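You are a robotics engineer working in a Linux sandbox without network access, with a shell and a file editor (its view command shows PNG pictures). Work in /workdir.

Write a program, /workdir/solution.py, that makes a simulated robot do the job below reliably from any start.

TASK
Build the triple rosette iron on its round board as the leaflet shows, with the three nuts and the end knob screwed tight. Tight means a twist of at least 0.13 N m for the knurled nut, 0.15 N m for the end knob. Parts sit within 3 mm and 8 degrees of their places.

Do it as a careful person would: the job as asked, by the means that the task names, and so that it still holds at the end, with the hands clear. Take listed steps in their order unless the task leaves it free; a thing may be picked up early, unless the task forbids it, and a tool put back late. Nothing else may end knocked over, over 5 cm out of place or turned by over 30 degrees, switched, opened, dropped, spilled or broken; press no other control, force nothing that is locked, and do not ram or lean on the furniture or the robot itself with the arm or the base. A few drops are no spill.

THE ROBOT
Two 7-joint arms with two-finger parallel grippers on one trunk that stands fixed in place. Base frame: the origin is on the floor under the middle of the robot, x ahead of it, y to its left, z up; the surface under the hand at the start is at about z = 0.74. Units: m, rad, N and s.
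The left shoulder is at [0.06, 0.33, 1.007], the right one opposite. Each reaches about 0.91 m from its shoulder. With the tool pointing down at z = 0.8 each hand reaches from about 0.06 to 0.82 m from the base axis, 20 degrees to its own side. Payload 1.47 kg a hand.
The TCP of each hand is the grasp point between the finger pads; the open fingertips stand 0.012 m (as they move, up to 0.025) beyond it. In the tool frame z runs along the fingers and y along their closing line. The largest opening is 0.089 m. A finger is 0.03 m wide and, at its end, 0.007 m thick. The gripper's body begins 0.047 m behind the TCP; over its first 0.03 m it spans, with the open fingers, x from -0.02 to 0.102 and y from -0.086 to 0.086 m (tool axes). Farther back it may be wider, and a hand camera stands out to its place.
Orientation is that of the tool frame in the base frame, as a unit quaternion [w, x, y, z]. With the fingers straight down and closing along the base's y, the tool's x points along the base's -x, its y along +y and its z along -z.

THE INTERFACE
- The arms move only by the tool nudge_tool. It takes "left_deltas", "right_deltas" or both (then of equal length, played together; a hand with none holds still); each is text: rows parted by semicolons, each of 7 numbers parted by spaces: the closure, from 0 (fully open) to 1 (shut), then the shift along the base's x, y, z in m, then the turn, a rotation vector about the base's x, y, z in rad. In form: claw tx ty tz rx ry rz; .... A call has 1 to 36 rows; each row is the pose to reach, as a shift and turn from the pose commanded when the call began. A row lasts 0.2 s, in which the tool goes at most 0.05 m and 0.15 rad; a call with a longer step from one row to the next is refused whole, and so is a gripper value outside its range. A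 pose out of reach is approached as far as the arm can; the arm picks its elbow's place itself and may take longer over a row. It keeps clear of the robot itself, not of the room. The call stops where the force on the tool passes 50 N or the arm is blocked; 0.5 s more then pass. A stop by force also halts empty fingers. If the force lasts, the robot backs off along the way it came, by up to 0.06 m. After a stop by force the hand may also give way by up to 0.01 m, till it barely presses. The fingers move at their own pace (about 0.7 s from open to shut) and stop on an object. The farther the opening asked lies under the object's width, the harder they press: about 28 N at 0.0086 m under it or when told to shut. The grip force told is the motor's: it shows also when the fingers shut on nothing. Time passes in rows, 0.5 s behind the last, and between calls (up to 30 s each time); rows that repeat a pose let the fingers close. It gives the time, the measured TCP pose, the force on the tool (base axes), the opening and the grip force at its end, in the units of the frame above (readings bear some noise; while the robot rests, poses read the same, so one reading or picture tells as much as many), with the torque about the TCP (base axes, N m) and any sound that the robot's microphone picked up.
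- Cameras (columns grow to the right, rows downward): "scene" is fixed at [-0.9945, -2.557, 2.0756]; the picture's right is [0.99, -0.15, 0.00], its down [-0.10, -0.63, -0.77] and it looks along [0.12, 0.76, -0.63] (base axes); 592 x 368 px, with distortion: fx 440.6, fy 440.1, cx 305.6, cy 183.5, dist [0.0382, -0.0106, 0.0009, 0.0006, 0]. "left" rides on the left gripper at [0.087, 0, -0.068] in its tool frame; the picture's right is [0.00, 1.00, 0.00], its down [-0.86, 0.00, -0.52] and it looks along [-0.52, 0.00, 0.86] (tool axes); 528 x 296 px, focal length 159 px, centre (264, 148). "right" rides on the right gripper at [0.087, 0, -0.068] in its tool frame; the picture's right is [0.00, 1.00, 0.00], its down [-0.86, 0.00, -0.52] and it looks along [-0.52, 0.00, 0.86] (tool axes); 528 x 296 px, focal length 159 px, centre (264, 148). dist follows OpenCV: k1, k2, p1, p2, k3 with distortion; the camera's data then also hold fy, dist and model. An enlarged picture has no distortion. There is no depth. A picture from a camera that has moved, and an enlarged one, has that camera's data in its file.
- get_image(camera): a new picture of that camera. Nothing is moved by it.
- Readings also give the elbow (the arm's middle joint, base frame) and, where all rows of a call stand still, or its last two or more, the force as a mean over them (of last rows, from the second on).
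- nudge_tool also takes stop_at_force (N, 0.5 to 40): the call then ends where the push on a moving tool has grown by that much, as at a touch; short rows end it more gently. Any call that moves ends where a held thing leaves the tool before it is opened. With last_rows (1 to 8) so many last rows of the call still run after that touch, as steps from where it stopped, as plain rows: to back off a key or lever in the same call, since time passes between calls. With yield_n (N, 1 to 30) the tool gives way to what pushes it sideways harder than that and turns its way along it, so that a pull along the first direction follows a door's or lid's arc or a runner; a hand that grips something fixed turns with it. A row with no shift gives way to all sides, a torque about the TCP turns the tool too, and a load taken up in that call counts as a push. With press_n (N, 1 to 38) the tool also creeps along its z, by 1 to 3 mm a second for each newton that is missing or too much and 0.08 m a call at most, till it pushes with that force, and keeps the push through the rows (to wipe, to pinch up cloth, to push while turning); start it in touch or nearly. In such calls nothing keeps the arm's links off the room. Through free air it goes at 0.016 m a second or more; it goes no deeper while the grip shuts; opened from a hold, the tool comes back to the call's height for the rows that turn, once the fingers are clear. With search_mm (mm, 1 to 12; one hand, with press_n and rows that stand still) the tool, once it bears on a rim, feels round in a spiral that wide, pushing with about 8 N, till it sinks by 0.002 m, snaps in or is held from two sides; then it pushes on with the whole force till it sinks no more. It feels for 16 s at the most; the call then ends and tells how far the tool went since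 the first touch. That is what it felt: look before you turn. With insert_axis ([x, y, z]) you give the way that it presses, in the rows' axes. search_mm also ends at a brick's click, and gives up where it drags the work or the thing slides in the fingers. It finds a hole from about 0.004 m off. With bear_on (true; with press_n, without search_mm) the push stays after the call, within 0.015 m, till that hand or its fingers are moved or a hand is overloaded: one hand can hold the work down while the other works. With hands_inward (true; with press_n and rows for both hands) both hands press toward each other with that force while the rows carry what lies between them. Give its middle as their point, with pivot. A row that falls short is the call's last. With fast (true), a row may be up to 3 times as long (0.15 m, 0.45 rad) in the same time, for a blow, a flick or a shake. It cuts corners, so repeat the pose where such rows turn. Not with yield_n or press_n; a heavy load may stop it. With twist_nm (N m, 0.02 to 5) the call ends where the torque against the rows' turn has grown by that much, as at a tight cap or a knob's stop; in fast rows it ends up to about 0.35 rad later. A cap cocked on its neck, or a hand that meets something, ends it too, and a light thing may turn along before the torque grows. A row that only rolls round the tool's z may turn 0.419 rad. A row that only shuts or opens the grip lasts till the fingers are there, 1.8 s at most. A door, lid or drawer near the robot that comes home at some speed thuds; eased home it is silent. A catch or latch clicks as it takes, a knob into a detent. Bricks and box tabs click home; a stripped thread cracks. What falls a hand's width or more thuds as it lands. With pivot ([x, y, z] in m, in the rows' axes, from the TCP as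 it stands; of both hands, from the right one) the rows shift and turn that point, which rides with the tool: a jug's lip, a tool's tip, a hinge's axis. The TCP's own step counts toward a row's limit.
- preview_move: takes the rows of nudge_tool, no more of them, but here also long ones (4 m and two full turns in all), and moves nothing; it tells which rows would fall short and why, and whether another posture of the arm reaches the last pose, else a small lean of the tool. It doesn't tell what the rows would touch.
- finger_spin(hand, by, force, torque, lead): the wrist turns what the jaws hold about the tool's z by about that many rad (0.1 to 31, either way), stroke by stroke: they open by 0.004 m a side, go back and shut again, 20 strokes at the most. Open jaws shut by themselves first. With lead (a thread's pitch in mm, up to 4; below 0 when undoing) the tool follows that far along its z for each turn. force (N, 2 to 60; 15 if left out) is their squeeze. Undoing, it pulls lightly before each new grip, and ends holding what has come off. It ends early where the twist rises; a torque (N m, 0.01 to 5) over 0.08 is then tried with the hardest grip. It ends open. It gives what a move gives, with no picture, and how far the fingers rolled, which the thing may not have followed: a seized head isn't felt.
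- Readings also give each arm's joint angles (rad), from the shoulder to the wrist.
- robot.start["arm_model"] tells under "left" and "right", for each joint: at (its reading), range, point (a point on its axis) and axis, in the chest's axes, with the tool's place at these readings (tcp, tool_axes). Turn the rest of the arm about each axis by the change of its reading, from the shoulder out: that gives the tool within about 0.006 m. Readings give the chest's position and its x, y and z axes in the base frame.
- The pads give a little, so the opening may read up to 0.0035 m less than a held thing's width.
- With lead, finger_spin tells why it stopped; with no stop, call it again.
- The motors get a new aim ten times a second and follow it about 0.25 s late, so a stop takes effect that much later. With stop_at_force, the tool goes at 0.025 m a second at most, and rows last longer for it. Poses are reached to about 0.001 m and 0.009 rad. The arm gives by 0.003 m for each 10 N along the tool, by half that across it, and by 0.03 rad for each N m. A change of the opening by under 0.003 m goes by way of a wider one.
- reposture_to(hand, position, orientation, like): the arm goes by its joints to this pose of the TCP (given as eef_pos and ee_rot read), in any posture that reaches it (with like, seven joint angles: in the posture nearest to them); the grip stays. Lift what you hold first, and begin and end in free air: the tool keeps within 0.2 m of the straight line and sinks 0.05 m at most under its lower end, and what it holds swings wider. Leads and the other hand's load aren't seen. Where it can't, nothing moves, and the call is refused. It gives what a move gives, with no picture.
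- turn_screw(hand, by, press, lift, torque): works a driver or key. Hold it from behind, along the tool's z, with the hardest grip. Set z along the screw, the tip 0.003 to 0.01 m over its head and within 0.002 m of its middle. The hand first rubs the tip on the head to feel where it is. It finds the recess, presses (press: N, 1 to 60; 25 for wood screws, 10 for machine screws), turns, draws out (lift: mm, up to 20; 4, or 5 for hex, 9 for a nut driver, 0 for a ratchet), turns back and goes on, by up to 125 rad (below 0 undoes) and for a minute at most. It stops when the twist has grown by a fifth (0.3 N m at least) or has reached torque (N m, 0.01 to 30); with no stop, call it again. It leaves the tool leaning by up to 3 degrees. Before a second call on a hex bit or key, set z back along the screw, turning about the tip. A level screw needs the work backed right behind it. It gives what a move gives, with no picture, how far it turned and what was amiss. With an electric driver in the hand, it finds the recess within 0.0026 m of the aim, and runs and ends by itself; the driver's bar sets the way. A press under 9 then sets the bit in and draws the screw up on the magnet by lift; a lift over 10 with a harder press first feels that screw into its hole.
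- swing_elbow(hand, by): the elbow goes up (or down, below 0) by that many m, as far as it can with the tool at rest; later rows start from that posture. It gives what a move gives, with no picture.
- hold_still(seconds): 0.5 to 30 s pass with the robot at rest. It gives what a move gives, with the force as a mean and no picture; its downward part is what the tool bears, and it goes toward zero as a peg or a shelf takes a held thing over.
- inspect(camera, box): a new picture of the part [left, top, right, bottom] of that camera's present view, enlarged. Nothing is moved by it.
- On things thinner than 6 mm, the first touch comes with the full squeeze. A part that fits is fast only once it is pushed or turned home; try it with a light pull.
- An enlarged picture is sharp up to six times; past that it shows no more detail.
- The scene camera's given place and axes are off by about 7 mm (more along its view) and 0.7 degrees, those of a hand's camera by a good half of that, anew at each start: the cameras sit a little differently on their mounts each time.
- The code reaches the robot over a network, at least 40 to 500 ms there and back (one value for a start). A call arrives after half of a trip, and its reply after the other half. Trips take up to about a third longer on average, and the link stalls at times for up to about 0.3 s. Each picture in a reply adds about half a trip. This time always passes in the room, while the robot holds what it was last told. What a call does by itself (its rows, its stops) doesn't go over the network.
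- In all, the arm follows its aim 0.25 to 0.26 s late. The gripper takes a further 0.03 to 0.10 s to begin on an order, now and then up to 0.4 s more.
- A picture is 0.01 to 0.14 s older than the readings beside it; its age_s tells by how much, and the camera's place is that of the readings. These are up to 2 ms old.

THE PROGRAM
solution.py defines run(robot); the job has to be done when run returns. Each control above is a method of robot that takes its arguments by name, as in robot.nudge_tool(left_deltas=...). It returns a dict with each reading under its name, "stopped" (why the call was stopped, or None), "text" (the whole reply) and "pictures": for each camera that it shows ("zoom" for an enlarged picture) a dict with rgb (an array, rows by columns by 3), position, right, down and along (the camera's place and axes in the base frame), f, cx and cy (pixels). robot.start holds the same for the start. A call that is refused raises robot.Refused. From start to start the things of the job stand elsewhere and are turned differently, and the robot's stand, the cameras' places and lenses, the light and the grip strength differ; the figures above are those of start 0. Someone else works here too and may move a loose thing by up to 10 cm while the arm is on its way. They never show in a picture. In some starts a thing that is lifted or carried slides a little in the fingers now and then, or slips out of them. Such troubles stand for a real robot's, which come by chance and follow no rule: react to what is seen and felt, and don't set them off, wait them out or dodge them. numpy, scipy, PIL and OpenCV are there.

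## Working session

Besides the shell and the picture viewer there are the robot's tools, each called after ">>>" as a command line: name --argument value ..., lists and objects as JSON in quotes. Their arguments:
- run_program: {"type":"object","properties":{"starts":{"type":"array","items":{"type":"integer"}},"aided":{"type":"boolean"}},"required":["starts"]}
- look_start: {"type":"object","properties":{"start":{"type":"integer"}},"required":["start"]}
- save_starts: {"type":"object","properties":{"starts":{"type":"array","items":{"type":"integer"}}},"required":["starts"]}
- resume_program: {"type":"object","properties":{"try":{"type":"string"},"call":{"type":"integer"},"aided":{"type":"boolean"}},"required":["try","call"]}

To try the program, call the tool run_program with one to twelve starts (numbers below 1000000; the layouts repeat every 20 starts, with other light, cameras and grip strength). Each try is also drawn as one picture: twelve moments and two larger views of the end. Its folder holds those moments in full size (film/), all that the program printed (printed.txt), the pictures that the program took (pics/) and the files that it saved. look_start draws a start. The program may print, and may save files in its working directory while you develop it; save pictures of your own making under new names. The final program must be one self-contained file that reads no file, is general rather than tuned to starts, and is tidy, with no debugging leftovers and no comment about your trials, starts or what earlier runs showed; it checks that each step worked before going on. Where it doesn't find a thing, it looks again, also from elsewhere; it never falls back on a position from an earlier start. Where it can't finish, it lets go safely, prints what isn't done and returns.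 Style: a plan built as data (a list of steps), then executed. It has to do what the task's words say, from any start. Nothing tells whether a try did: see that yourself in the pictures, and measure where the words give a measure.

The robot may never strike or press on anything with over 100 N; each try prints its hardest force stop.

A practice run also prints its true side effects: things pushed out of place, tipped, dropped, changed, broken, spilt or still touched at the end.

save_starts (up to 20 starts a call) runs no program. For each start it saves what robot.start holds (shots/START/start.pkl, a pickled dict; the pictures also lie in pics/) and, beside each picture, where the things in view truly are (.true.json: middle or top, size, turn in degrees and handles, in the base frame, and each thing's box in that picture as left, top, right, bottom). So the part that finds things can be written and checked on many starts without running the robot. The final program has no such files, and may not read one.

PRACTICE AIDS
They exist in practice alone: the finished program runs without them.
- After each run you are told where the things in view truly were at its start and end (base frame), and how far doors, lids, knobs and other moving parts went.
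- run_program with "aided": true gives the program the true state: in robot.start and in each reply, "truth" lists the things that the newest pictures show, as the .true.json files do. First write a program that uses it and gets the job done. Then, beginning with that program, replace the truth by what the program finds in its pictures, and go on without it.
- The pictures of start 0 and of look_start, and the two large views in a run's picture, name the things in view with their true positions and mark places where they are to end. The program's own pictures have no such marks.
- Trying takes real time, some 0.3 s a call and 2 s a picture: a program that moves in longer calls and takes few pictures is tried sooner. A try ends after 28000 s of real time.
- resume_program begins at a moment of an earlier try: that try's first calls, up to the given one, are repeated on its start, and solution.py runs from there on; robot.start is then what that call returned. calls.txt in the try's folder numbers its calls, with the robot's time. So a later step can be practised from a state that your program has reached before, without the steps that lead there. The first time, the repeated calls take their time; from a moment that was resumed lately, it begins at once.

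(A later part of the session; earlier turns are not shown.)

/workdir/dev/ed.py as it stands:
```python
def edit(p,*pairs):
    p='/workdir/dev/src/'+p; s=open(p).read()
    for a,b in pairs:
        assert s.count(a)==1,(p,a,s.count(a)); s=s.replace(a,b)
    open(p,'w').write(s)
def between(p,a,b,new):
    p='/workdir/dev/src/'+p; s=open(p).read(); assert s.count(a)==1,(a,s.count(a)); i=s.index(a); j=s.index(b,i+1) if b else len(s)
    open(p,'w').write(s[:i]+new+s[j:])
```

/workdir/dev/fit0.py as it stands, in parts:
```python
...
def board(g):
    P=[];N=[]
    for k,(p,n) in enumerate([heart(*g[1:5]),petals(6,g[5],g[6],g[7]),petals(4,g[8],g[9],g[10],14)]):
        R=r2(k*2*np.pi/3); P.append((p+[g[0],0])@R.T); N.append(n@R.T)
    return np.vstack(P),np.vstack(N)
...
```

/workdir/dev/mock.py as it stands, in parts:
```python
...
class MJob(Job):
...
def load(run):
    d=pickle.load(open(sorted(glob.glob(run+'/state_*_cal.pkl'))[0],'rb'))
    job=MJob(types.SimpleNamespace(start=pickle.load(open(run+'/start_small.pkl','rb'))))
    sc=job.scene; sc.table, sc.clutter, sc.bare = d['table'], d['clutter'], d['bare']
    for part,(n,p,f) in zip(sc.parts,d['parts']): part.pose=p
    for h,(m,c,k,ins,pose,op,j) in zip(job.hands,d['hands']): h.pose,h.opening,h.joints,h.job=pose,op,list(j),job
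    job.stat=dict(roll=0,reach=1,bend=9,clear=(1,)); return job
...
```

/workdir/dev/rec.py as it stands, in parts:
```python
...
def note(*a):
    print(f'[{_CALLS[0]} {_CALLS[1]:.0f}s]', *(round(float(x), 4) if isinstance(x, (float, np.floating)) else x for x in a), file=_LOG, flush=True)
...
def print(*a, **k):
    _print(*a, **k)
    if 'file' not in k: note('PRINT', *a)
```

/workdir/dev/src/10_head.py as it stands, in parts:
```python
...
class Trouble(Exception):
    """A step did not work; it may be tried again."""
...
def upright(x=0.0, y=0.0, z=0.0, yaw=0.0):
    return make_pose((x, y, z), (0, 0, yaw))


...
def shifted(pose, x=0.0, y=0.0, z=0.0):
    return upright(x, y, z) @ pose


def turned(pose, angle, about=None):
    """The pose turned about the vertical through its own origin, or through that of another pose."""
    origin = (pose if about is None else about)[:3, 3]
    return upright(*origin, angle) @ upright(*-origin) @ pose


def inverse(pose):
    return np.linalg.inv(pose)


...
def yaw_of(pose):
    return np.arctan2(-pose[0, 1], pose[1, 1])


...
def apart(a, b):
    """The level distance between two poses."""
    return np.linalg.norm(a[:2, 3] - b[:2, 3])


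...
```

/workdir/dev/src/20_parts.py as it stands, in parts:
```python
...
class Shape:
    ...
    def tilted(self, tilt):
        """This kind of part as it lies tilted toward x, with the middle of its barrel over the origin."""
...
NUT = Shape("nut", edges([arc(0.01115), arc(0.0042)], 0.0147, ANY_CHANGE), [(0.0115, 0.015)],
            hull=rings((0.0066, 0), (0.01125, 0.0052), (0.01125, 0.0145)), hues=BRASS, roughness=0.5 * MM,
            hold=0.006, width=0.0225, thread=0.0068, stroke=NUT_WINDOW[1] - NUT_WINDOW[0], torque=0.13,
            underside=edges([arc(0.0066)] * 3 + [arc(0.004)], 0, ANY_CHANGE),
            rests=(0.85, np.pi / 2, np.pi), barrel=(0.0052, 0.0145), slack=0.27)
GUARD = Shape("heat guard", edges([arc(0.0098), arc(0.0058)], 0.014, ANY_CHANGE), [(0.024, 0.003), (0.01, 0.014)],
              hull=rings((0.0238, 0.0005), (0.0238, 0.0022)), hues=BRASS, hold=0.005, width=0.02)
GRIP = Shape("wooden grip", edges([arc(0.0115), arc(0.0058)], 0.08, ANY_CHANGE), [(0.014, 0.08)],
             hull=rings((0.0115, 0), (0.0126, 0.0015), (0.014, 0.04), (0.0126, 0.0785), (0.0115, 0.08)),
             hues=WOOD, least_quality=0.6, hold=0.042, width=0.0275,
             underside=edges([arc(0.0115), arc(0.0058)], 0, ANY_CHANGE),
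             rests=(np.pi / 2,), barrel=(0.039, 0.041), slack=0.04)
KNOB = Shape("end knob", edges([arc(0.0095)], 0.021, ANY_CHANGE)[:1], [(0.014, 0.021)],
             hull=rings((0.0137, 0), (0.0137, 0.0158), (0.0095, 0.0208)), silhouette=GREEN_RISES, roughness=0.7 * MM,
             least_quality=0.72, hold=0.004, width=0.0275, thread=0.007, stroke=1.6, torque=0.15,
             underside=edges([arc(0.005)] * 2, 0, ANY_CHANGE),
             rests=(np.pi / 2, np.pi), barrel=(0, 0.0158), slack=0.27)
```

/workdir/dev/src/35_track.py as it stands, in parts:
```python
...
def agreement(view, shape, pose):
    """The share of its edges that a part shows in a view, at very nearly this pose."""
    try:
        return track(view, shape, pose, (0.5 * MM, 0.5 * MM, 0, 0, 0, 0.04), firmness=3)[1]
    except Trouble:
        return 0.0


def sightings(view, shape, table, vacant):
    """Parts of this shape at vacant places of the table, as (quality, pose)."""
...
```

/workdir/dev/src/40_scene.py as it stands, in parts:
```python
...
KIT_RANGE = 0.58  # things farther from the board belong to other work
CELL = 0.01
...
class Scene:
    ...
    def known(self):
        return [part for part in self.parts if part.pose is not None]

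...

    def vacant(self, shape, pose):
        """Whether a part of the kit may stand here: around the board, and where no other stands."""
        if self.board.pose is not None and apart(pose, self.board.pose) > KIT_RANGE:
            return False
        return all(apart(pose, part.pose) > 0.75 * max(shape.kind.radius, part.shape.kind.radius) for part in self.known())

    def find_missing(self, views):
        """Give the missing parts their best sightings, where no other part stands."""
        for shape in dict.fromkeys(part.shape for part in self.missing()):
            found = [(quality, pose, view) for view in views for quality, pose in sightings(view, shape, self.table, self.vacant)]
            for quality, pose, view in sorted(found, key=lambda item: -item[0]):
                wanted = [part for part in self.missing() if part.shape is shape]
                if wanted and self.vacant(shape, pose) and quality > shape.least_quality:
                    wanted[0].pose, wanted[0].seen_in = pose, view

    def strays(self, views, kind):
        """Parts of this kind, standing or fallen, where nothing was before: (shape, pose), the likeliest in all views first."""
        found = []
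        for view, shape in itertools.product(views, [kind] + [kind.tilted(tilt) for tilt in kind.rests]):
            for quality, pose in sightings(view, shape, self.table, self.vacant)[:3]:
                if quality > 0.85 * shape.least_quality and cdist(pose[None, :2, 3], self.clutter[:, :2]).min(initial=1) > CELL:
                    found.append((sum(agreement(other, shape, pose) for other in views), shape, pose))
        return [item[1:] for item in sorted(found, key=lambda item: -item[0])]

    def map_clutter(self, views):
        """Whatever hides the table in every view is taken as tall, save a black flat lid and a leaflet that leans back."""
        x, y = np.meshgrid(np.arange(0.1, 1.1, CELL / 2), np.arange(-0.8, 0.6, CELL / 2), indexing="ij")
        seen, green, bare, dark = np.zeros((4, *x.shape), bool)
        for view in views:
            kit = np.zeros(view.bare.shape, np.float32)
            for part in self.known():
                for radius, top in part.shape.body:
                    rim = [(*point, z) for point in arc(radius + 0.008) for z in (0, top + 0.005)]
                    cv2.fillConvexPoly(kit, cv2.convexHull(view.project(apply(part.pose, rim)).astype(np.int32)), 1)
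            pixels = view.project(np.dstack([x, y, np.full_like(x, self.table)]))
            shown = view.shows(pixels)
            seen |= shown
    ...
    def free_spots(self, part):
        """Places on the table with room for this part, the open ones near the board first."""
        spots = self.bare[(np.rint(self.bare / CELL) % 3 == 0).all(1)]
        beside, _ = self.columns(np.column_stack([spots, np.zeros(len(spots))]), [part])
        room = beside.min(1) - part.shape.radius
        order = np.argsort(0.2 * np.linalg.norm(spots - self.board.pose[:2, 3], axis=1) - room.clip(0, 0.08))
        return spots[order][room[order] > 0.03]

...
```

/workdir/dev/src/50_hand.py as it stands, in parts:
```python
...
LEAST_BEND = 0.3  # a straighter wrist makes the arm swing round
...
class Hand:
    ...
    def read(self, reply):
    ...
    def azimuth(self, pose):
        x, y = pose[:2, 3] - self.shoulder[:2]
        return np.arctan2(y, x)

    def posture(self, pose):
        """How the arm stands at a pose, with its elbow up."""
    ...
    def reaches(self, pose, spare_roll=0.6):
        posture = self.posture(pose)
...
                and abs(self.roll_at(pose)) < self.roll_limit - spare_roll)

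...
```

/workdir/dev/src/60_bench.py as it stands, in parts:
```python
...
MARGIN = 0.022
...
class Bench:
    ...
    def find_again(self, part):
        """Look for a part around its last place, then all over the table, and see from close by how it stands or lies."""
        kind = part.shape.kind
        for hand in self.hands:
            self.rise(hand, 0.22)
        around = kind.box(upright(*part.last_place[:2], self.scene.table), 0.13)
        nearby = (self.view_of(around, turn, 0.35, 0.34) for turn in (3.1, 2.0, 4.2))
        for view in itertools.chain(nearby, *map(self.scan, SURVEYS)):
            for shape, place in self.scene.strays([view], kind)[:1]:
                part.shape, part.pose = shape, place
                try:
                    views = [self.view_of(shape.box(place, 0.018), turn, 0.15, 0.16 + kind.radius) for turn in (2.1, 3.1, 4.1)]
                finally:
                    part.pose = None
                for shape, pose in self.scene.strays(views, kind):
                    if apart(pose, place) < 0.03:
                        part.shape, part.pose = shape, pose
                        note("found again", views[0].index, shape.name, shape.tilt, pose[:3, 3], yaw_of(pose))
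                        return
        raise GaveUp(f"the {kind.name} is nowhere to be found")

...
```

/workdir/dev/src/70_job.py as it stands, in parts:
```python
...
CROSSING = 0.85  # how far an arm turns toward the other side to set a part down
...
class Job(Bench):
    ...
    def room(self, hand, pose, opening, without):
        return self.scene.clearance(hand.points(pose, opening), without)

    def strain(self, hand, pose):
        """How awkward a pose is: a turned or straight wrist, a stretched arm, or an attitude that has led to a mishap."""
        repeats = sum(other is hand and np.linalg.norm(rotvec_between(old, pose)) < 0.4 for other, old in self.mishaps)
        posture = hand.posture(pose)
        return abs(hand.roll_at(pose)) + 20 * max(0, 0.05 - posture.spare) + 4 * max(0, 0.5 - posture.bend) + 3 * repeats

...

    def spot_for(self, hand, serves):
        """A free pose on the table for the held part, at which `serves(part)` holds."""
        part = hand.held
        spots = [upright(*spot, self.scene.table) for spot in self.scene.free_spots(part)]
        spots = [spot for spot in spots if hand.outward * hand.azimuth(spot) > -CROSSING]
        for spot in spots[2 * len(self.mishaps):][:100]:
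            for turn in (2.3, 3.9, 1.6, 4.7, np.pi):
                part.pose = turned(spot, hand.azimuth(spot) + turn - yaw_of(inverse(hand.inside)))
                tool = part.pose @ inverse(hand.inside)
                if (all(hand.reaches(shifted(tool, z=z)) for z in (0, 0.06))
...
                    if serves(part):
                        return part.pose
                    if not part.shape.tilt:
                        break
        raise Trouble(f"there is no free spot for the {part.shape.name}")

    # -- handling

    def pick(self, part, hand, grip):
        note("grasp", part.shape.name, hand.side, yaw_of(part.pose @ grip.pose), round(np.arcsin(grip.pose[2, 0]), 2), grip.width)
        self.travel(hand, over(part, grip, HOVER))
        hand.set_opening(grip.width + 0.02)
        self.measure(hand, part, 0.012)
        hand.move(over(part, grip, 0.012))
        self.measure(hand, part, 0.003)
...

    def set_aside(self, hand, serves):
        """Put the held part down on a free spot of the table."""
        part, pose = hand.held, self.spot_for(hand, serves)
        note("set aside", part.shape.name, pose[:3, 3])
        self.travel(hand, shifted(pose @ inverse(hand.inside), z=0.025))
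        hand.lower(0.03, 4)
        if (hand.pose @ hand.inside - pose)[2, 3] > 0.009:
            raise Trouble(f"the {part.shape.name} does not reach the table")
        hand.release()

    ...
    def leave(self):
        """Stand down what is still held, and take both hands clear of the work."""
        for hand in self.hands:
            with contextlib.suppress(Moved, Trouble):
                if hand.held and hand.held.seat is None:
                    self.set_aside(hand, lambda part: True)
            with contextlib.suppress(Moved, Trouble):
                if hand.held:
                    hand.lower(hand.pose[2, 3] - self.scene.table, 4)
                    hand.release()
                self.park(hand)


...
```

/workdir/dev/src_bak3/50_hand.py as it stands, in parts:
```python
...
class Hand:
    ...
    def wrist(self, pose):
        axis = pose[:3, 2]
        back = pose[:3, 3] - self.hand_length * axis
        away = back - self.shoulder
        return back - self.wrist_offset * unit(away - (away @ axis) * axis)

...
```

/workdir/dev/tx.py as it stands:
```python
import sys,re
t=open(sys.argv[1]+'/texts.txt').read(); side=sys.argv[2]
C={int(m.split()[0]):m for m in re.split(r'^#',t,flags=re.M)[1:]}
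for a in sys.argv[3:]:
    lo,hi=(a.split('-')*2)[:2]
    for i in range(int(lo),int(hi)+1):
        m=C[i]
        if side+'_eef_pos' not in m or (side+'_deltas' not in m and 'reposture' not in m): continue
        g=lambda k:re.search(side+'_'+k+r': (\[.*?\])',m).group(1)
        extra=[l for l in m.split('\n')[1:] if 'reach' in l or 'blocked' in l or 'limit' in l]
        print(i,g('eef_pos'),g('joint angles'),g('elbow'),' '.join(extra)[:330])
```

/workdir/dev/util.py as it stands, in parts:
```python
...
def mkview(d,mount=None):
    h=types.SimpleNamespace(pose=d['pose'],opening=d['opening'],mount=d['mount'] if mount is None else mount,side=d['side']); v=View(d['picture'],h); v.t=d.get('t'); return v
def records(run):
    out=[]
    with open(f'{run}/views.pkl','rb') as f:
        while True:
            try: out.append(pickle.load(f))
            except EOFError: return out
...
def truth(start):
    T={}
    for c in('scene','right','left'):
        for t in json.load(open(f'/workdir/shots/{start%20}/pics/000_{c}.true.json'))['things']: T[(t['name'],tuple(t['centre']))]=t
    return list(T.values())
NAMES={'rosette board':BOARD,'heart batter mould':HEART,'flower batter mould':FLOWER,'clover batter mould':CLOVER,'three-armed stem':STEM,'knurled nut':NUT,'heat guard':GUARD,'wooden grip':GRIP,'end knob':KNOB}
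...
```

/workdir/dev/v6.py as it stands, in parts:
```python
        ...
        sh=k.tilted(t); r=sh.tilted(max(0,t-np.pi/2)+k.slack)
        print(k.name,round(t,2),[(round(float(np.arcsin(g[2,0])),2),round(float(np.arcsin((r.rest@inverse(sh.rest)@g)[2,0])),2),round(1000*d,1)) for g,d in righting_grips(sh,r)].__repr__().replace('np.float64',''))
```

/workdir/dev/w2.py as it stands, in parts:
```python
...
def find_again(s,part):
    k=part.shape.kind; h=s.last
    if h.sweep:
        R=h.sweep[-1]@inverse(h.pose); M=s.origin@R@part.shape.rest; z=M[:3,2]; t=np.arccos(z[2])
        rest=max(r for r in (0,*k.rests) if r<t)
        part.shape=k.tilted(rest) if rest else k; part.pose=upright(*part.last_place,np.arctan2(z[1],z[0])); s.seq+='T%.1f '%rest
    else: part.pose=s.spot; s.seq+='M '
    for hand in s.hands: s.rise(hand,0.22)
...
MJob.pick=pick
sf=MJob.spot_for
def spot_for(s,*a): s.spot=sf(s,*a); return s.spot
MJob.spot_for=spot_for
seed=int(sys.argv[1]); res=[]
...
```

>>> run_program --starts '[160,163,166,171,154]' --aided true

```text
start 160: the program ran to its end; ended at 1055 s after 487 calls; force stops 0; side effects: none; picture: runs/030_start160/film.png
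truly, at the start (base frame, m): rosette board middle [0.582, 0.015, 0.754], turned -92.0 degrees; heart batter mould middle [0.615, 0.228, 0.759], turned 84.0 degrees; flower batter mould middle [0.561, 0.31, 0.759], turned -113.0 degrees; clover batter mould middle [0.491, 0.18, 0.759], turned 151.0 degrees; three-armed stem middle [0.619, -0.175, 0.812], turned -102.0 degrees; heat guard middle [0.625, -0.334, 0.747], turned 54.0 degrees; wooden grip middle [0.409, -0.039, 0.78], turned 14.0 degrees; knurled nut middle [0.599, 0.151, 0.747], turned 21.0 degrees; knurled nut middle [0.411, 0.036, 0.747], turned 20.0 degrees; knurled nut middle [0.483, -0.295, 0.747], turned 3.0 degrees; end knob middle [0.433, -0.241, 0.75], turned -153.0 degrees
truly, at the end (base frame, m): rosette board middle [0.582, 0.015, 0.754], turned -92.0 degrees; heart batter mould middle [0.634, 0.014, 0.78], turned -91.0 degrees; flower batter mould middle [0.558, 0.063, 0.78], turned -151.0 degrees; clover batter mould middle [0.555, -0.03, 0.78], turned 178.0 degrees; three-armed stem middle [0.596, 0.015, 0.857], turned -92.0 degrees; heat guard middle [0.632, -0.328, 0.747], turned 45.0 degrees; wooden grip middle [0.423, -0.027, 0.78], turned 9.0 degrees; knurled nut middle [0.589, 0.089, 0.768], turned 39.0 degrees; knurled nut middle [0.477, 0.08, 0.747], turned -86.0 degrees; knurled nut middle [0.497, -0.366, 0.747], turned 17.0 degrees; end knob middle [0.602, -0.177, 0.75], turned 94.0 degrees; guide bush middle [0.42, -0.59, 0.751], turned 90.0 degrees; wheel spacer middle [0.475, 0.57, 0.745], turned 134.0 degrees; thumb nut middle [0.53, 0.505, 0.75], turned 90.0 degrees; wheel spacer middle [0.475, 0.63, 0.745], turned 123.0 degrees; piston rod middle [0.555, -0.408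, 0.798], turned 90.0 degrees

start 163: the program ran to its end; ended at 1475 s after 582 calls; force stops 0; side effects: none; picture: runs/030_start163/film.png
truly, at the start (base frame, m): rosette board middle [0.604, -0.023, 0.754], turned 103.0 degrees; heart batter mould middle [0.509, 0.234, 0.759], turned -109.0 degrees; flower batter mould middle [0.619, 0.248, 0.759], turned 115.0 degrees; clover batter mould middle [0.782, 0.182, 0.759], turned -69.0 degrees; three-armed stem middle [0.53, -0.351, 0.812], turned -90.0 degrees; heat guard middle [0.413, -0.055, 0.747], turned -50.0 degrees; wooden grip middle [0.508, -0.23, 0.78], turned 82.0 degrees; knurled nut middle [0.429, 0.206, 0.747], turned -18.0 degrees; knurled nut middle [0.427, 0.097, 0.747], turned 12.0 degrees; knurled nut middle [0.597, -0.255, 0.747], turned -70.0 degrees; end knob middle [0.699, -0.233, 0.75], turned -57.0 degrees; thumb nut middle [0.53, 0.455, 0.75], turned 90.0 degrees; piston rod middle [0.555, -0.458, 0.798], turned 90.0 degrees; end bush middle [0.6, 0.455, 0.745], turned 101.0 degrees
truly, at the end (base frame, m): rosette board middle [0.604, -0.023, 0.754], turned 103.0 degrees; heart batter mould middle [0.555, -0.035, 0.78], turned 104.0 degrees; flower batter mould middle [0.641, -0.063, 0.78], turned 104.0 degrees; clover batter mould middle [0.621, 0.028, 0.78], turned -77.0 degrees; three-armed stem middle [0.609, -0.013, 0.857], turned -17.0 degrees; heat guard middle [0.426, -0.041, 0.747], turned -56.0 degrees; wooden grip middle [0.419, -0.211, 0.78], turned -30.0 degrees; knurled nut middle [0.561, 0.151, 0.747], turned 127.0 degrees; knurled nut middle [0.492, 0.038, 0.747], turned -78.0 degrees; knurled nut middle [0.608, -0.215, 0.747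], turned 64.0 degrees; end knob middle [0.659, -0.126, 0.753], turned -90.0 degrees; wheel spacer middle [0.475, 0.52, 0.745], turned 134.0 degrees; guide bush middle [0.42, -0.64, 0.751], turned 90.0 degrees; wheel spacer middle [0.475, 0.58, 0.745], turned 123.0 degrees; piston rod middle [0.555, -0.458, 0.798], turned 90.0 degrees; docker frame middle [0.6, 0.624, 0.842], turned -90.0 degrees

start 166: the program ran to its end; ended at 1347 s after 671 calls; force stops 0; side effects: none; picture: runs/030_start166/film.png
truly, at the start (base frame, m): rosette board middle [0.605, 0.037, 0.754], turned -90.0 degrees; heart batter mould middle [0.751, 0.305, 0.759], turned -97.0 degrees; flower batter mould middle [0.502, 0.199, 0.759], turned 2.0 degrees; clover batter mould middle [0.623, 0.213, 0.759], turned -78.0 degrees; three-armed stem middle [0.676, -0.26, 0.812], turned 7.0 degrees; heat guard middle [0.54, -0.145, 0.747], turned 38.0 degrees; wooden grip middle [0.464, -0.133, 0.78], turned 19.0 degrees; knurled nut middle [0.418, 0.111, 0.747], turned -82.0 degrees; knurled nut middle [0.442, 0.0, 0.747], turned 68.0 degrees; knurled nut middle [0.387, -0.05, 0.747], turned 51.0 degrees; end knob middle [0.507, -0.265, 0.75], turned -68.0 degrees; piston rod middle [0.555, -0.408, 0.798], turned 90.0 degrees; pump spring middle [0.635, -0.41, 0.762], turned 90.0 degrees; pump lid middle [0.535, -0.53, 0.751], turned -90.0 degrees
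truly, at the end (base frame, m): rosette board middle [0.605, 0.037, 0.754], turned -90.0 degrees; heart batter mould middle [0.656, 0.037, 0.78], turned -90.0 degrees; flower batter mould middle [0.578, 0.083, 0.78], turned -30.0 degrees; clover batter mould middle [0.58, -0.011, 0.78], turned -90.0 degrees; three-armed stem middle [0.6, 0.047, 0.857], turned 30.0 degrees; heat guard middle [0.563, -0.146, 0.747], turned 41.0 degrees; wooden grip middle [0.454, -0.216, 0.78], turned 45.0 degrees; knurled nut middle [0.469, -0.019, 0.747], turned 15.0 degrees; knurled nut middle [0.415, 0.001, 0.747], turned -138.0 degrees; knurled nut middle [0.4, -0.017, 0.747], turned -101.0 degrees; end knob middle [0.653, -0.145, 0.75], turned -170.0 degrees; guide bush middle [0.42, -0.59, 0.751], turned 90.0 degrees; wheel spacer middle [0.475, 0.57, 0.745], turned 134.0 degrees; thumb nut middle [0.53, 0.505, 0.75], turned 90.0 degrees; wheel spacer middle [0.475, 0.63, 0.745], turned 123.0 degrees; pump lid middle [0.535, -0.53, 0.751], turned -90.0 degrees

start 171: the program ran to its end; ended at 1201 s after 610 calls; force stops 0; side effects: none; picture: runs/030_start171/film.png
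truly, at the start (base frame, m): rosette board middle [0.496, -0.022, 0.754], turned -80.0 degrees; heart batter mould middle [0.289, 0.092, 0.759], turned -167.0 degrees; flower batter mould middle [0.676, 0.273, 0.759], turned -76.0 degrees; clover batter mould middle [0.389, 0.21, 0.759], turned -99.0 degrees; three-armed stem middle [0.502, -0.237, 0.812], turned -92.0 degrees; heat guard middle [0.382, -0.288, 0.747], turned 157.0 degrees; wooden grip middle [0.361, -0.186, 0.78], turned -164.0 degrees; knurled nut middle [0.571, 0.241, 0.747], turned -27.0 degrees; knurled nut middle [0.331, -0.118, 0.747], turned 55.0 degrees; knurled nut middle [0.347, -0.359, 0.747], turned -30.0 degrees; end knob middle [0.559, -0.41, 0.75], turned -154.0 degrees; piston rod middle [0.455, -0.458, 0.798], turned 90.0 degrees; pump spring middle [0.535, -0.46, 0.762], turned 90.0 degrees; rosette iron leaflet middle [0.777, -0.039, 0.873], turned -103.0 degrees
truly, at the end (base frame, m): rosette board middle [0.496, -0.022, 0.754], turned -80.0 degrees; heart batter mould middle [0.547, -0.014, 0.78], turned -80.0 degrees; flower batter mould middle [0.463, 0.019, 0.78], turned -81.0 degrees; clover batter mould middle [0.478, -0.073, 0.78], turned -171.0 degrees; three-armed stem middle [0.51, -0.02, 0.857], turned -81.0 degrees; heat guard middle [0.387, -0.285, 0.747], turned 162.0 degrees; wooden grip middle [0.293, -0.146, 0.753], turned 47.0 degrees; knurled nut middle [0.589, 0.225, 0.747], turned 17.0 degrees; knurled nut middle [0.291, -0.106, 0.747], turned 37.0 degrees; knurled nut middle [0.388, -0.357, 0.747], turned -49.0 degrees; end knob middle [0.482, -0.212, 0.75], turned 36.0 degrees; docker frame middle [0.5, 0.624, 0.842], turned -90.0 degrees; wheel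 spacer middle [0.375, 0.52, 0.745], turned 134.0 degrees; piston rod middle [0.455, -0.458, 0.798], turned 90.0 degrees; wheel spacer middle [0.375, 0.58, 0.745], turned 123.0 degrees; thumb nut middle [0.43, 0.455, 0.75], turned 90.0 degrees

start 154: the program ran to its end; ended at 993 s after 512 calls; force stops 0; side effects: ri nut0 on the floor; picture: runs/030_start154/film.png
truly, at the start (base frame, m): rosette board middle [0.523, -0.025, 0.754], turned -74.0 degrees; heart batter mould middle [0.34, 0.196, 0.759], turned 127.0 degrees; flower batter mould middle [0.553, 0.172, 0.759], turned -172.0 degrees; clover batter mould middle [0.465, 0.197, 0.759], turned 37.0 degrees; three-armed stem middle [0.614, -0.263, 0.812], turned -59.0 degrees; heat guard middle [0.399, -0.195, 0.747], turned -100.0 degrees; wooden grip middle [0.488, -0.191, 0.78], turned -65.0 degrees; knurled nut middle [0.308, -0.024, 0.747], turned -162.0 degrees; knurled nut middle [0.348, 0.049, 0.747], turned -116.0 degrees; knurled nut middle [0.405, -0.295, 0.747], turned 77.0 degrees; end knob middle [0.327, -0.354, 0.75], turned -56.0 degrees; piston rod middle [0.455, -0.458, 0.798], turned 90.0 degrees; pump spring middle [0.535, -0.46, 0.762], turned 90.0 degrees; pump body middle [0.545, -0.58, 0.806], turned -90.0 degrees; pump lid middle [0.435, -0.58, 0.751], turned -90.0 degrees; guide bush middle [0.32, -0.64, 0.751], turned 90.0 degrees
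truly, at the end (base frame, m): rosette board middle [0.523, -0.025, 0.754], turned -74.0 degrees; heart batter mould middle [0.572, -0.012, 0.78], turned -74.0 degrees; flower batter mould middle [0.485, 0.013, 0.78], turned 166.0 degrees; clover batter mould middle [0.511, -0.077, 0.78], turned 16.0 degrees; three-armed stem middle [0.536, -0.023, 0.857], turned -74.0 degrees; heat guard middle [0.399, -0.195, 0.747], turned -100.0 degrees; wooden grip middle [0.386, -0.155, 0.753], turned -68.0 degrees; knurled nut middle [-0.16, -0.23, 0.007], turned 139.0 degrees; knurled nut middle [0.348, 0.049, 0.747], turned -116.0 degrees; knurled nut middle [0.507, -0.271, 0.747], turned 175.0 degrees; end knob middle [0.548, 0.177, 0.75], turned -85.0 degrees; docker frame middle [0.5, 0.624, 0.842], turned -90.0 degrees; wheel spacer middle [0.375, 0.52, 0.745], turned 134.0 degrees; piston rod middle [0.455, -0.458, 0.798], turned 90.0 degrees; wheel spacer middle [0.375, 0.58, 0.745], turned 123.0 degrees; thumb nut middle [0.43, 0.455, 0.75], turned 90.0 degrees
```

```bash
cd /workdir/runs; cat > ../dev/sum4.py <<'E'
import sys,re,glob
for f in sorted(glob.glob('/workdir/runs/%s*/log.txt'%sys.argv[1])):
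    out=[]; last=''
    for l in open(f):
        n,r=re.match(r'\[(\d+) \d+s\] (.*)',l).groups() if l[0]=='[' else ('','')
        w=r.split()
        if r.startswith('CASE'): s='\n %s %s:'%(n,r[5:])
        elif r.startswith('CHECK'): m=re.search(r' (\d+) \[(?:\((\d+))?',r); s='@%s/%s'%m.groups()
        elif r.startswith('grasp'): s='%s%s'%(w[-4][0],w[-2])
        elif r.startswith('tip '): s='T'+w[1]
        elif r.startswith('set aside'): s='M'
        elif re.match('TROUBLE|LOST|GAVEUP|UNWIND|ABORT',r): s='{%s %s}'%(n,r.replace('TROUBLE ','').replace('restore: ','')[:48])
        else: continue
        if s!=last: out.append(s)
        last=s
    print('==',f.split('/')[-2],' '.join(out))
E
python ../dev/sum4.py 030; grep -v "^[0-9]* ok" ../dev/p0.txt | cut -c1-170; wc -l ../dev/p0.txt
```

```text
== 030_start154 l-0.0 r-0.0 
 147 nut: r-0.0 @90/90 r-0.55 T-0.1 @0/0 
 194 nut: l-0.0 {264 GAVEUP the nut is nowhere to be found} 
 265 nut: l-0.0 {268 knock the nut is not where it was} {323 GAVEUP the nut is nowhere to be found} 
 324 end knob: l0.3 @90/90 l0.3 M @90/90 l-0.46 T0.84 @0/0 
 405 wooden grip: r-0.0 @90/92 l1.07 T-0.46 @90/92 {459 no hand can take the fallen wooden grip} {459 GAVEUP it went wrong too often} 
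 460 nut: r-0.0 @0/0 
 486 end knob: l-0.0 @0/0 
 511 heat guard: {511 knock cannot unpack non-iterable NoneType object}
== 030_start160 l-0.0 r-0.0 
 146 nut: l-0.0 @90/90 l0.05 T0.5 @0/0 
 196 nut: r-0.0 @0/0 
 220 nut: r-0.0 {227 knock the nut is not where it was} @0/0 
 238 end knob: r-0.0 @0/0 
 260 wooden grip: r-0.0 @0/0 
 283 nut: l-0.0 {354 GAVEUP the nut is nowhere to be found} {354 UNWIND right [-3.061, -0.6, 1.99, 1.234, 0.757, } 
 358 nut: l-0.0 @0/0 
 384 end knob: r-0.0 @90/90 r-0.0 M @90/90 r0.75 T-0.55 @0/0 
 459 heat guard: r-0.3 @0/0
== 030_start163 l-0.0 l0.3 r-0.0 
 136 nut: l-0.0 @180/180 l-0.0 M {173 LOST nut [0.6008 0.1793 0.7649] 0.0137 stopped i} {173 the nut is not where it was} @0/0 
 184 nut: r-0.0 @180/180 r-0.29 T1.01 @90/90 r-0.38 T0.93 @0/0 
 257 nut: l-0.0 @0/0 
 282 end knob: r-0.0 @90/90 {328 no hand can take the fallen end knob} {328 GAVEUP it went wrong too often} 
 329 wooden grip: r-0.0 @90/92 r-0.0 M @90/92 r-0.0 M @90/92 l-0.43 T1.1 @0/0 
 429 nut: l-0.0 @0/0 
 453 nut: r-0.0 @180/180 r-0.0 M @180/180 r-0.29 T1.01 @90/90 r-0.38 T0.93 @0/0 
 555 heat guard: r-0.0 @0/0
== 030_start166 l-0.0 r-0.0 
 138 nut: r-0.0 @180/180 r-0.2 {172 the nut is not where it was} @180/180 r-0.0 M {196 LOST nut [ 0.4428 -0.026   0.7622] 0.0132 stoppe} {196 the nut is not where it was} @180/180 r-0.2 T1.1 {228 UNWIND right [3.021, 0.251, -2.342, 2.29, 0.278,} @90/90 l-0.55 T-0.1 @0/0 
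 266 nut: r-0.0 {276 LOST nut [ 0.3976 -0.0433  0.7829] 0.0133 stoppe} {276 knock the nut is not where it was} {331 GAVEUP the nut is nowhere to be found} 
 332 nut: l-0.0 @49/49 r-0.01 T0.57 @0/0 
 383 end knob: r-0.0 @180/180 r-0.0 M @180/180 r-0.46 T0.84 @90/90 r-0.46 T0.84 @0/0 
 484 wooden grip: r-0.0 @90/88 l1.01 T-0.52 @0/0 
 538 nut: l-0.0 {550 knock the fingers met something beside the nut} 
 550 end knob: r-0.0 @180/180 r-0.0 M @180/180 r-0.46 T0.84 @90/90 r-0.55 T0.75 @0/0 
 646 heat guard: r-0.0 @0/0
== 030_start171 l-0.0 r-0.0 {125 set the stem over the three studs: the stem is n} @0/None r-0.0 
 156 nut: r-0.0 @0/0 
 178 nut: r-0.0 @180/180 r-0.2 T1.1 @90/90 r-0.1 T-0.55 @0/0 
 253 nut: l-0.0 @49/49 l0.03 T-0.55 @0/0 
 303 end knob: r-0.5 @90/90 r-0.55 T0.75 @0/0 
 353 wooden grip: r-0.0 @90/92 l-0.43 T1.1 {397 the left hand falls short} {398 the left hand falls short} {399 the left hand falls short} {400 the left hand falls short} {401 the left hand falls short} {402 the left hand falls short} {403 the left hand falls short} {404 the left hand falls short} {405 the left hand falls short} {405 GAVEUP it went wrong too often} 
 406 nut: r-0.0 {407 knock the left hand falls short} 
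 407 nut: l-0.0 {417 knock the fingers met something beside the nut} 
 417 end knob: r-0.0 @90/90 r-0.0 M @90/90 r-0.0 M @90/90 r-0.0 M @90/90 r-0.0 M @90/90 r-0.0 M @90/90 l1.1 T-0.2 {583 GAVEUP the end knob does not stay upright} 
 584 heat guard: r-0.0 {598 LOST heat guard [ 0.3887 -0.2868  0.801 ] 0.0115} {598 knock the heat guard is not where it was} @0/0
40 ../dev/p0.txt
```

```bash
cd /workdir/dev; grep -E "^\[(26[5-9]|27[0-9]) " ../runs/030_start154/log.txt | cut -c1-170; python tx.py ../runs/030_start171 left 386-399 | cut -c1-420; grep -E "^\[(39[0-9]) " ../runs/030_start171/log.txt | cut -c1-170; grep -E "aside|CHECK end" ../runs/030_start171/log.txt | cut -c1-100 | tail -12;  grep -E "^\[(42[5-9]|4[345][0-9]) " ../runs/030_start154/log.txt | cut -c1-170
```

```text
[265 476s] CASE nut
[265 476s] grasp nut left 1.8326 -0.0 0.0225
[268 483s] measure 98 nut 0.0 [ 0.308  -0.0243  0.7403] 0.0 0.0
[268 483s] TROUBLE knock the nut is not where it was
386 [0.3452, -0.1878, 0.8021] [0.429, 0.78, 0.634, 1.621, -0.01, 0.942, 1.37] [0.2617, 0.203, 1.1856] 
387 [0.3451, -0.1869, 0.8028] [0.426, 0.773, 0.634, 1.63, -0.005, 0.937, 1.374] [0.2605, 0.2042, 1.187] 
388 [0.3462, -0.1871, 0.803] [0.428, 0.777, 0.634, 1.621, -0.009, 0.944, 1.367] [0.2613, 0.2042, 1.1871] 
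389 [0.3455, -0.187, 0.8018] [0.428, 0.775, 0.632, 1.63, -0.005, 0.934, 1.374] [0.2619, 0.2017, 1.1869] 
390 [0.3447, -0.187, 0.8025] [0.435, 0.775, 0.628, 1.621, -0.01, 0.948, 1.375] [0.2629, 0.2056, 1.1893] 
391 [0.3454, -0.1866, 0.7709] [0.452, 0.831, 0.604, 1.623, -0.024, 0.894, 1.361] [0.2688, 0.1947, 1.1703] 
392 [0.3454, -0.1866, 0.771] [0.452, 0.831, 0.604, 1.623, -0.024, 0.894, 1.361] [0.2688, 0.1947, 1.1703] 
394 [0.3325, -0.1935, 0.7935] [1.339, 0.815, 0.058, 1.52, -0.951, 1.288, 2.33] [0.1179, 0.0842, 1.1704] left hand out of reach, approached as far as the arm can: row 12 (row 12: the arm would meet the other arm; short by 0.002 m and 0.087 rad)
395 [0.3314, -0.1948, 0.7855] [1.382, 0.833, -0.002, 1.513, -0.915, 1.258, 2.321] [0.1055, 0.0819, 1.165] 
396 [0.3315, -0.1947, 0.7855] [1.382, 0.833, -0.002, 1.513, -0.915, 1.258, 2.321] [0.1055, 0.0819, 1.165] 
397 [0.3308, -0.1933, 0.8287] [1.384, 0.744, 0.003, 1.538, -0.899, 1.302, 2.271] [0.1044, 0.0962, 1.1903] left hand out of reach, approached as far as the arm can: row 2 (row 2: the arm would meet the other arm; short by 0.007 m and 0.0 rad)
398 [0.3309, -0.1939, 0.829] [1.384, 0.747, 0.003, 1.534, -0.899, 1.304, 2.271] [0.1044, 0.0962, 1.1903] left hand out of reach, approached as far as the arm can: row 1 (row 1: the arm would meet the other arm; short by 0.022 m and 0.0 rad)
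399 [0.3309, -0.1939, 0.8291] [1.384, 0.745, 0.003, 1.534, -0.899, 1.304, 2.271] [0.1044, 0.0962, 1.1903] left hand out of reach, approached as far as the arm can: row 1 (row 1: the arm would meet the other arm; short by 0.022 m and 0.0 rad)
[392 765s] grip 0.0277 27.4 [-0.1362  0.8351  0.0749]
[393 765s] measure 120 wooden grip 0.6203 [ 0.346  -0.1867  0.7401] 0.4416 0.5735
[393 765s] tip 1.1
[395 770s] stopped stopped in row 5 (left hand): the force on the tool changed by as much as was asked; the commanded pose now lies on the row's line, as far along as th
[397 772s] TROUBLE restore: the left hand falls short
[398 773s] TROUBLE restore: the left hand falls short
[399 774s] TROUBLE restore: the left hand falls short
[353 687s] CHECK end knob 0 [(0, [0.613, -0.384, 0.75])]
[441 842s] CHECK end knob 90 [(90, [0.692, -0.397, 0.753])]
[453 867s] set aside end knob [ 0.54   -0.21    0.7401]
[467 896s] CHECK end knob 90 [(90, [0.539, -0.208, 0.753])]
[480 922s] set aside end knob [ 0.51   -0.24    0.7401]
[494 950s] CHECK end knob 90 [(90, [0.508, -0.239, 0.753])]
[503 973s] set aside end knob [ 0.54   -0.21    0.7401]
[517 1001s] CHECK end knob 90 [(90, [0.539, -0.212, 0.753])]
[527 1025s] set aside end knob [ 0.54   -0.21    0.7401]
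[541 1053s] CHECK end knob 90 [(90, [0.542, -0.211, 0.753])]
[552 1075s] set aside end knob [ 0.48   -0.21    0.7401]
[566 1108s] CHECK end knob 90 [(90, [0.477, -0.211, 0.753])]
[431 806s] found again 155 wooden grip 1.5708 [ 0.4387 -0.1406  0.7403] -2.8634
[431 806s] CHECK wooden grip 90 [(92, [0.438, -0.14, 0.753])]
[431 806s] grasp wooden grip left -2.8634 1.07 0.0275
[435 824s] measure 158 wooden grip 0.7938 [ 0.4376 -0.1406  0.7403] -2.8701 1.0886
[437 826s] measure 159 wooden grip 0.705 [ 0.4376 -0.1404  0.7403] -2.8748 0.1608
[442 834s] grip 0.0277 21.8 [0.4817 1.1877 1.1802]
[443 834s] measure 160 wooden grip 0.6967 [ 0.4374 -0.1395  0.7403] -2.8733 0.9747
[443 834s] tip -0.46
[445 840s] stopped stopped in row 5 (left hand): the force on the tool changed by as much as was asked; the commanded pose now lies on the row's line, as far along as th
[459 868s] found again 163 wooden grip 1.5708 [ 0.3861 -0.1552  0.7403] -2.8545
[459 868s] CHECK wooden grip 90 [(92, [0.386, -0.155, 0.753])]
[459 868s] TROUBLE restore: no hand can take the fallen wooden grip
[459 868s] TROUBLE restore: no hand can take the fallen wooden grip
[459 868s] TROUBLE restore: no hand can take the fallen wooden grip
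[459 868s] TROUBLE restore: no hand can take the fallen wooden grip
[459 868s] TROUBLE restore: no hand can take the fallen wooden grip
[459 868s] TROUBLE restore: no hand can take the fallen wooden grip
[459 868s] TROUBLE restore: no hand can take the fallen wooden grip
[459 868s] TROUBLE restore: no hand can take the fallen wooden grip
[459 868s] TROUBLE restore: no hand can take the fallen wooden grip
[459 868s] GAVEUP it went wrong too often
```

```bash
cd /workdir/dev; grep -E "^\[(16[2-9]|17[0-3]) " ../runs/030_start163/log.txt | cut -c1-200; echo; grep -E "^\[(16[5-9]|17[0-2]|18[4-9]|19[0-6]|27[0-6]) " ../runs/030_start166/log.txt | cut -c1-200; echo;  grep -E "^\[(40[6-9]|41[0-7]) " ../runs/030_start171/log.txt | cut -c1-150; python - <<'E'
from util import *
import pickle
d=pickle.load(open(sorted(glob.glob('../runs/030_start154/state_*_cal.pkl'))[0],'rb'))
for n,p,s in d['parts'][5:8]: print(n,p[:3,3])
E
grep -E "^\[(19[4-9]|20[0-9]) " ../runs/030_start154/log.txt | cut -c1-150
```

```text
[163 355s] found again 54 nut 3.1416 [0.4648 0.235  0.74  ] -0.0
[163 355s] CHECK nut 180 [(180, [0.465, 0.235, 0.747])]
[163 355s] grasp nut left 2.8798 -0.0 0.0225
[166 373s] measure 57 nut 0.8641 [0.4645 0.2344 0.74  ] 0.0 0.6736
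[168 376s] measure 58 nut 0.8947 [0.4644 0.2345 0.74  ] 0.0 0.1689
[171 383s] grip 0.0229 23.1 [-0.0306  0.9153 -0.0986]
[172 383s] measure 59 nut 0.9984 [0.4642 0.2352 0.74  ] 0.0 0.7575
[172 383s] set aside nut [0.6  0.18 0.74]
[173 387s] LOST nut [0.6008 0.1793 0.7649] 0.0137 stopped in row 11 (left hand): the held thing left the tool; the commanded pose is now the measured one
[173 387s] TROUBLE restore: the nut is not where it was

[167 287s] found again 54 nut 3.1416 [ 0.4375 -0.0122  0.74  ] 0.0
[167 287s] CHECK nut 180 [(180, [0.437, -0.012, 0.747])]
[167 287s] grasp nut right 2.3562 -0.2 0.0225
[170 308s] measure 57 nut 0.9091 [ 0.437  -0.0118  0.74  ] 0.0 0.5975
[172 309s] measure 58 nut 0.0 [ 0.437  -0.0118  0.74  ] 0.0 0.0
[172 309s] TROUBLE restore: the nut is not where it was
[184 338s] found again 60 nut 3.1416 [0.3903 0.008  0.74  ] -0.0
[184 338s] CHECK nut 180 [(180, [0.39, 0.008, 0.747])]
[184 338s] grasp nut right -2.0944 -0.0 0.0225
[188 363s] measure 63 nut 0.9539 [0.3905 0.0076 0.74  ] 0.0 0.386
[190 364s] measure 64 nut 0.9494 [0.3901 0.0076 0.74  ] 0.0 0.3814
[194 371s] grip 0.0229 24.9 [ 0.6714  0.4491 -0.4849]
[195 371s] measure 65 nut 0.9922 [0.3904 0.0075 0.74  ] -0.0 0.2937
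[195 371s] set aside nut [ 0.66 -0.15  0.74]
[196 374s] LOST nut [ 0.4428 -0.026   0.7622] 0.0132 stopped in row 8 (right hand): the held thing left the tool; the commanded pose is now the measured one
[196 374s] TROUBLE restore: the nut is not where it was
[271 548s] measure 85 nut 0.9453 [ 0.3864 -0.0496  0.74  ] -0.0 0.3397
[274 554s] grip 0.0229 24.5 [ 0.2804  0.6616 -0.6849]
[275 554s] measure 86 nut 0.9778 [ 0.3859 -0.0495  0.74  ] -0.0 0.5537
[276 556s] LOST nut [ 0.3976 -0.0433  0.7829] 0.0133 stopped in row 7 (right hand): the held thing left the tool; the commanded pose is now the measured one
[276 556s] TROUBLE knock the nut is not where it was

[406 780s] CASE nut
[406 780s] grasp nut right -3.1416 -0.0 0.0225
[407 781s] TROUBLE knock the left hand falls short
[407 781s] CASE nut
[407 781s] grasp nut left 2.0944 -0.0 0.0225
[410 786s] measure 121 nut 0.901 [ 0.2908 -0.1061  0.7401] 0.0 0.2938
[412 788s] measure 122 nut 0.9989 [ 0.2908 -0.1063  0.7401] 0.0 0.2389
[417 795s] stopped stopped in row 3 (left hand): the force on the tool changed by as much as was asked; the commanded pose now lies on the row's line,
[417 795s] TROUBLE knock the fingers met something beside the nut
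[417 795s] CASE end knob
[417 795s] grasp end knob right 3.1416 -0.0 0.0275
nut [ 0.308 -0.024  0.74 ]
nut [ 0.306 -0.024  0.74 ]
nut [ 0.405 -0.295  0.74 ]
[194 335s] found again 61 nut 0.0 [ 0.437  -0.2947  0.7403] 0.0
[194 335s] CHECK nut 0 [(0, [0.437, -0.295, 0.747])]
[194 335s] CASE nut
[194 335s] grasp nut left 1.8326 -0.0 0.0225
[198 357s] measure 64 nut 0.9632 [ 0.3074 -0.0243  0.7403] 0.0 1.0475
[200 359s] measure 65 nut 0.9822 [ 0.3076 -0.0239  0.7403] 0.0 0.4096
[206 369s] grip 0.0226 22.0 [ 0.3274 -0.3992  0.3269]
[207 369s] measure 66 nut 0.9733 [ 0.3076 -0.0238  0.7403] 0.0 0.1109
```

```bash
cd /workdir/dev; python - <<'E'
from ed import *
between('40_scene.py','    def vacant(','    def find_missing(','''    def vacant(self, shape, pose):
        """Whether a part of the kit may stand here: around the board, and not where it or another one is known."""
        if self.board.pose is not None and apart(pose, self.board.pose) > KIT_RANGE:
            return False
        return all(apart(pose, part.pose) > (0.03 if part.shape.kind is shape.kind else
                                             0.75 * max(shape.kind.radius, part.shape.kind.radius)) for part in self.known())

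''')
between('40_scene.py','    def strays(','    def map_clutter(','''    def strays(self, views, kind):
        """Parts of this kind, standing or fallen: (shape, pose), the likeliest in all views first.

        Where there was clutter before, only a clear sighting of a standing part counts.
        """
        found = []
        for view, shape in itertools.product(views, [kind] + [kind.tilted(tilt) for tilt in kind.rests]):
            for quality, pose in sightings(view, shape, self.table, self.vacant)[:3]:
                cluttered = cdist(pose[None, :2, 3], self.clutter[:, :2]).min(initial=1) < CELL
                if shape is kind and quality > shape.least_quality or not cluttered and quality > 0.85 * shape.least_quality:
                    found.append((sum(agreement(other, shape, pose) for other in views), shape, pose))
        return [item[1:] for item in sorted(found, key=lambda item: -item[0])]

    def put(self, part, shape, pose):
        """Take note of where a part is now; clutter that was taken to be there was the part itself."""
        part.shape, part.pose = shape, pose
        distances = np.linalg.norm(self.clutter[:, :2] - pose[:2, 3], axis=1)
        if distances.min(initial=1) < CELL and not shape.tilt:
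            self.clutter = self.clutter[distances > shape.radius + 2 * CELL]

''')
edit('60_bench.py',("""                        part.shape, part.pose = shape, pose
                        note""","""                        self.scene.put(part, shape, pose)
                        note"""))
edit('50_hand.py',("""        return (0.012 < posture.spare < 0.45 and posture.bend > LEAST_BEND
""","""        clear_of_trunk = posture.wrist[0] > 0.22 or self.outward * posture.wrist[1] > 0.15
        return (0.012 < posture.spare < 0.45 and posture.bend > LEAST_BEND and clear_of_trunk
"""))
between('70_job.py','    def spot_for(','    # -- handling','''    def spots_for(self, hand, cost_of):
        """Free poses on the table for the held part, with what `cost_of(part)` gives for going on from there."""
        part = hand.held
        spots = [upright(*spot, self.scene.table) for spot in self.scene.free_spots(part)]
        spots = [spot for spot in spots if hand.outward * hand.azimuth(spot) > -CROSSING]
        for spot in spots[2 * len(self.mishaps):][:100]:
            for turn in (2.3, 3.9, 1.6, 4.7, np.pi):
                part.pose = turned(spot, hand.azimuth(spot) + turn - yaw_of(inverse(hand.inside)))
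                tool = part.pose @ inverse(hand.inside)
                if (all(hand.reaches(shifted(tool, z=z)) for z in (0, 0.06))
                        and self.room(hand, tool, hand.width + 0.012, [part]) > MARGIN):
                    if way := way_on(part):
                        yield way.cost + self.strain(hand, tool), part.pose
                    if not part.shape.tilt:
                        break

'''.replace("def spots_for(self, hand, cost_of)","def spots_for(self, hand, way_on)").replace("with what `cost_of(part)` gives for going on from there.","from which `way_on(part)` finds a way: (cost, pose)."))
between('70_job.py','    def set_aside(','        note("set aside"','''    def set_aside(self, hand, way_on):
        """Put the held part down on a free spot of the table, from which there is a way on."""
        part, spots = hand.held, list(itertools.islice(self.spots_for(hand, way_on), 5))
        if not spots:
            raise Trouble(f"there is no free spot for the {part.shape.name}")
        part.pose = pose = min(spots, key=lambda spot: spot[0])[1]
''')
edit('70_job.py',("self.set_aside(hand, lambda part: True)","self.set_aside(hand, self.taking)"))
s=open('w2.py').read()
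s=s.replace("else: part.pose=s.spot;","else: part.pose=s.spot;").replace("sf=MJob.spot_for\ndef spot_for(s,*a): s.spot=sf(s,*a); return s.spot\nMJob.spot_for=spot_for","sf=MJob.set_aside\ndef set_aside(s,h,w): p=h.held; sf(s,h,w); s.spot=p.pose\nMJob.set_aside=set_aside")
open('w2.py','w').write(s)
E
cat > w3.py <<'E'
"""false sightings in recorded surveys"""
from util import *
import pickle
for run in sorted(glob.glob(sys.argv[1])):
    R=records(run); V=[mkview(d) for d in R[:14 if R[13]['pose'][2,3]>1.06 and R[13]['pose'][1,3]<-0.6 else 12]]
    s=int(run.split('start')[1]); T=[t for t in truth(s) if t['name'] in NAMES]; b=np.array([t for t in T if t['name']=='rosette board'][0]['centre'][:2]); out=[]
    for shape in (NUT,GUARD,GRIP,KNOB):
        good={}; bad=[]
        for v in V:
            for q,p in sightings(v,shape,0.74,lambda s,p:np.linalg.norm(p[:2,3]-b)<KIT_RANGE):
                d=[(np.linalg.norm(p[:2,3]-t['centre'][:2]),tuple(t['centre'])) for t in T if NAMES[t['name']] is shape]
                if min(d)[0]<0.03: good.setdefault(min(d)[1],[]).append((q,min(d)[0]))
                else: bad.append((round(q,2),*p[:2,3].round(2).tolist()))
        out.append('%s %s err%.0f %s'%(shape.name[-4:],[round(max(g)[0],2) for g in good.values()],1000*max(e for g in good.values() for q,e in g),max(bad) if bad else ''))
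    print(run[-12:],' | '.join(out).replace('np.float64',''),flush=True)
E
(timeout 550 python w2.py 0 4 > a0.txt 2>&1 &); python w3.py '../runs/030*';  python w3.py '../runs/026*'; cat a0.txt | tail -3
```

```text
030_start154 nut [(0.96), (0.81), (0.92)] err8  | uard [(0.97)] err8  | grip [(0.98)] err7  | knob [(1.0)] err8 ((0.62), 0.54, -0.46)
030_start160 nut [(0.98), (0.95), (1.0)] err8  | uard [(0.97)] err8  | grip [(0.97)] err10  | knob [(0.98)] err8 ((0.72), 0.51, 0.18)
030_start163 nut [(0.92), (0.81), (0.84)] err6  | uard [(0.88)] err5  | grip [(0.93)] err4  | knob [(0.93)] err3 ((0.67), 0.51, 0.22)
030_start166 nut [(0.93), (0.87), (0.86)] err6  | uard [(0.97)] err6  | grip [(0.9)] err6  | knob [(0.98)] err7 ((0.5), 0.61, 0.21)
030_start171 nut [(0.98), (0.84), (0.82)] err8  | uard [(0.88)] err6  | grip [(0.95)] err8  | knob [(0.9)] err5 ((0.53), 0.3, 0.08)
026_start126 nut [(0.94), (0.94), (0.93)] err6  | uard [(0.99)] err1  | grip [(0.95)] err2  | knob [(1.0)] err3 
026_start129 nut [(0.91), (0.89), (0.94)] err5  | uard [(0.94)] err5  | grip [(0.96)] err5  | knob [(0.93)] err5 ((0.73), 0.59, 0.2)
026_start131 nut [(0.94), (0.96), (0.94)] err8  | uard [(0.93)] err6  | grip [(0.99)] err8  | knob [(0.97)] err8 ((0.61), 0.54, -0.46)
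026_start133 nut [(0.82), (0.91), (0.95)] err6  | uard [(0.88)] err3  | grip [(0.9)] err5  | knob [(0.98)] err5 ((0.62), 0.53, -0.51)
026_start134 nut [(0.82), (0.91), (0.85)] err4  | uard [(0.88)] err3  | grip [(0.9)] err3  | knob [(0.98)] err5 ((0.65), 0.34, 0.18)
026_start135 nut [(0.85), (0.98), (0.98)] err5  | uard [(0.9)] err3 ((0.34), 0.67, -0.19) | grip [(0.97)] err4  | knob [(0.98)] err4 ((0.66), 0.52, 0.19)
026_start136 nut [(0.98), (0.91), (0.97)] err10  | uard [(0.92)] err9  | grip [(0.95)] err9  | knob [(0.98)] err9 ((0.72), 0.56, 0.05)
026_start137 nut [(0.89), (0.94), (0.91)] err7  | uard [(0.94)] err6  | grip [(1.0)] err5  | knob [(0.98)] err5 ((0.73), 0.56, 0.12)
026_start138 nut [(0.93), (0.98), (0.9)] err6  | uard [(0.95)] err4  | grip [(0.81)] err3  | knob [(1.0)] err5 
026_start139 nut [(0.93), (0.96), (0.89)] err7  | uard [(0.94)] err6  | grip [(0.95)] err4  | knob [(0.97)] err5 ((0.62), 0.37, 0.03)
4 2 end knob 3.14 [ 0.429 -0.268] room 0.986 dboard 0.195 rM rT1.6 rT0.0  ok cpu 16
```

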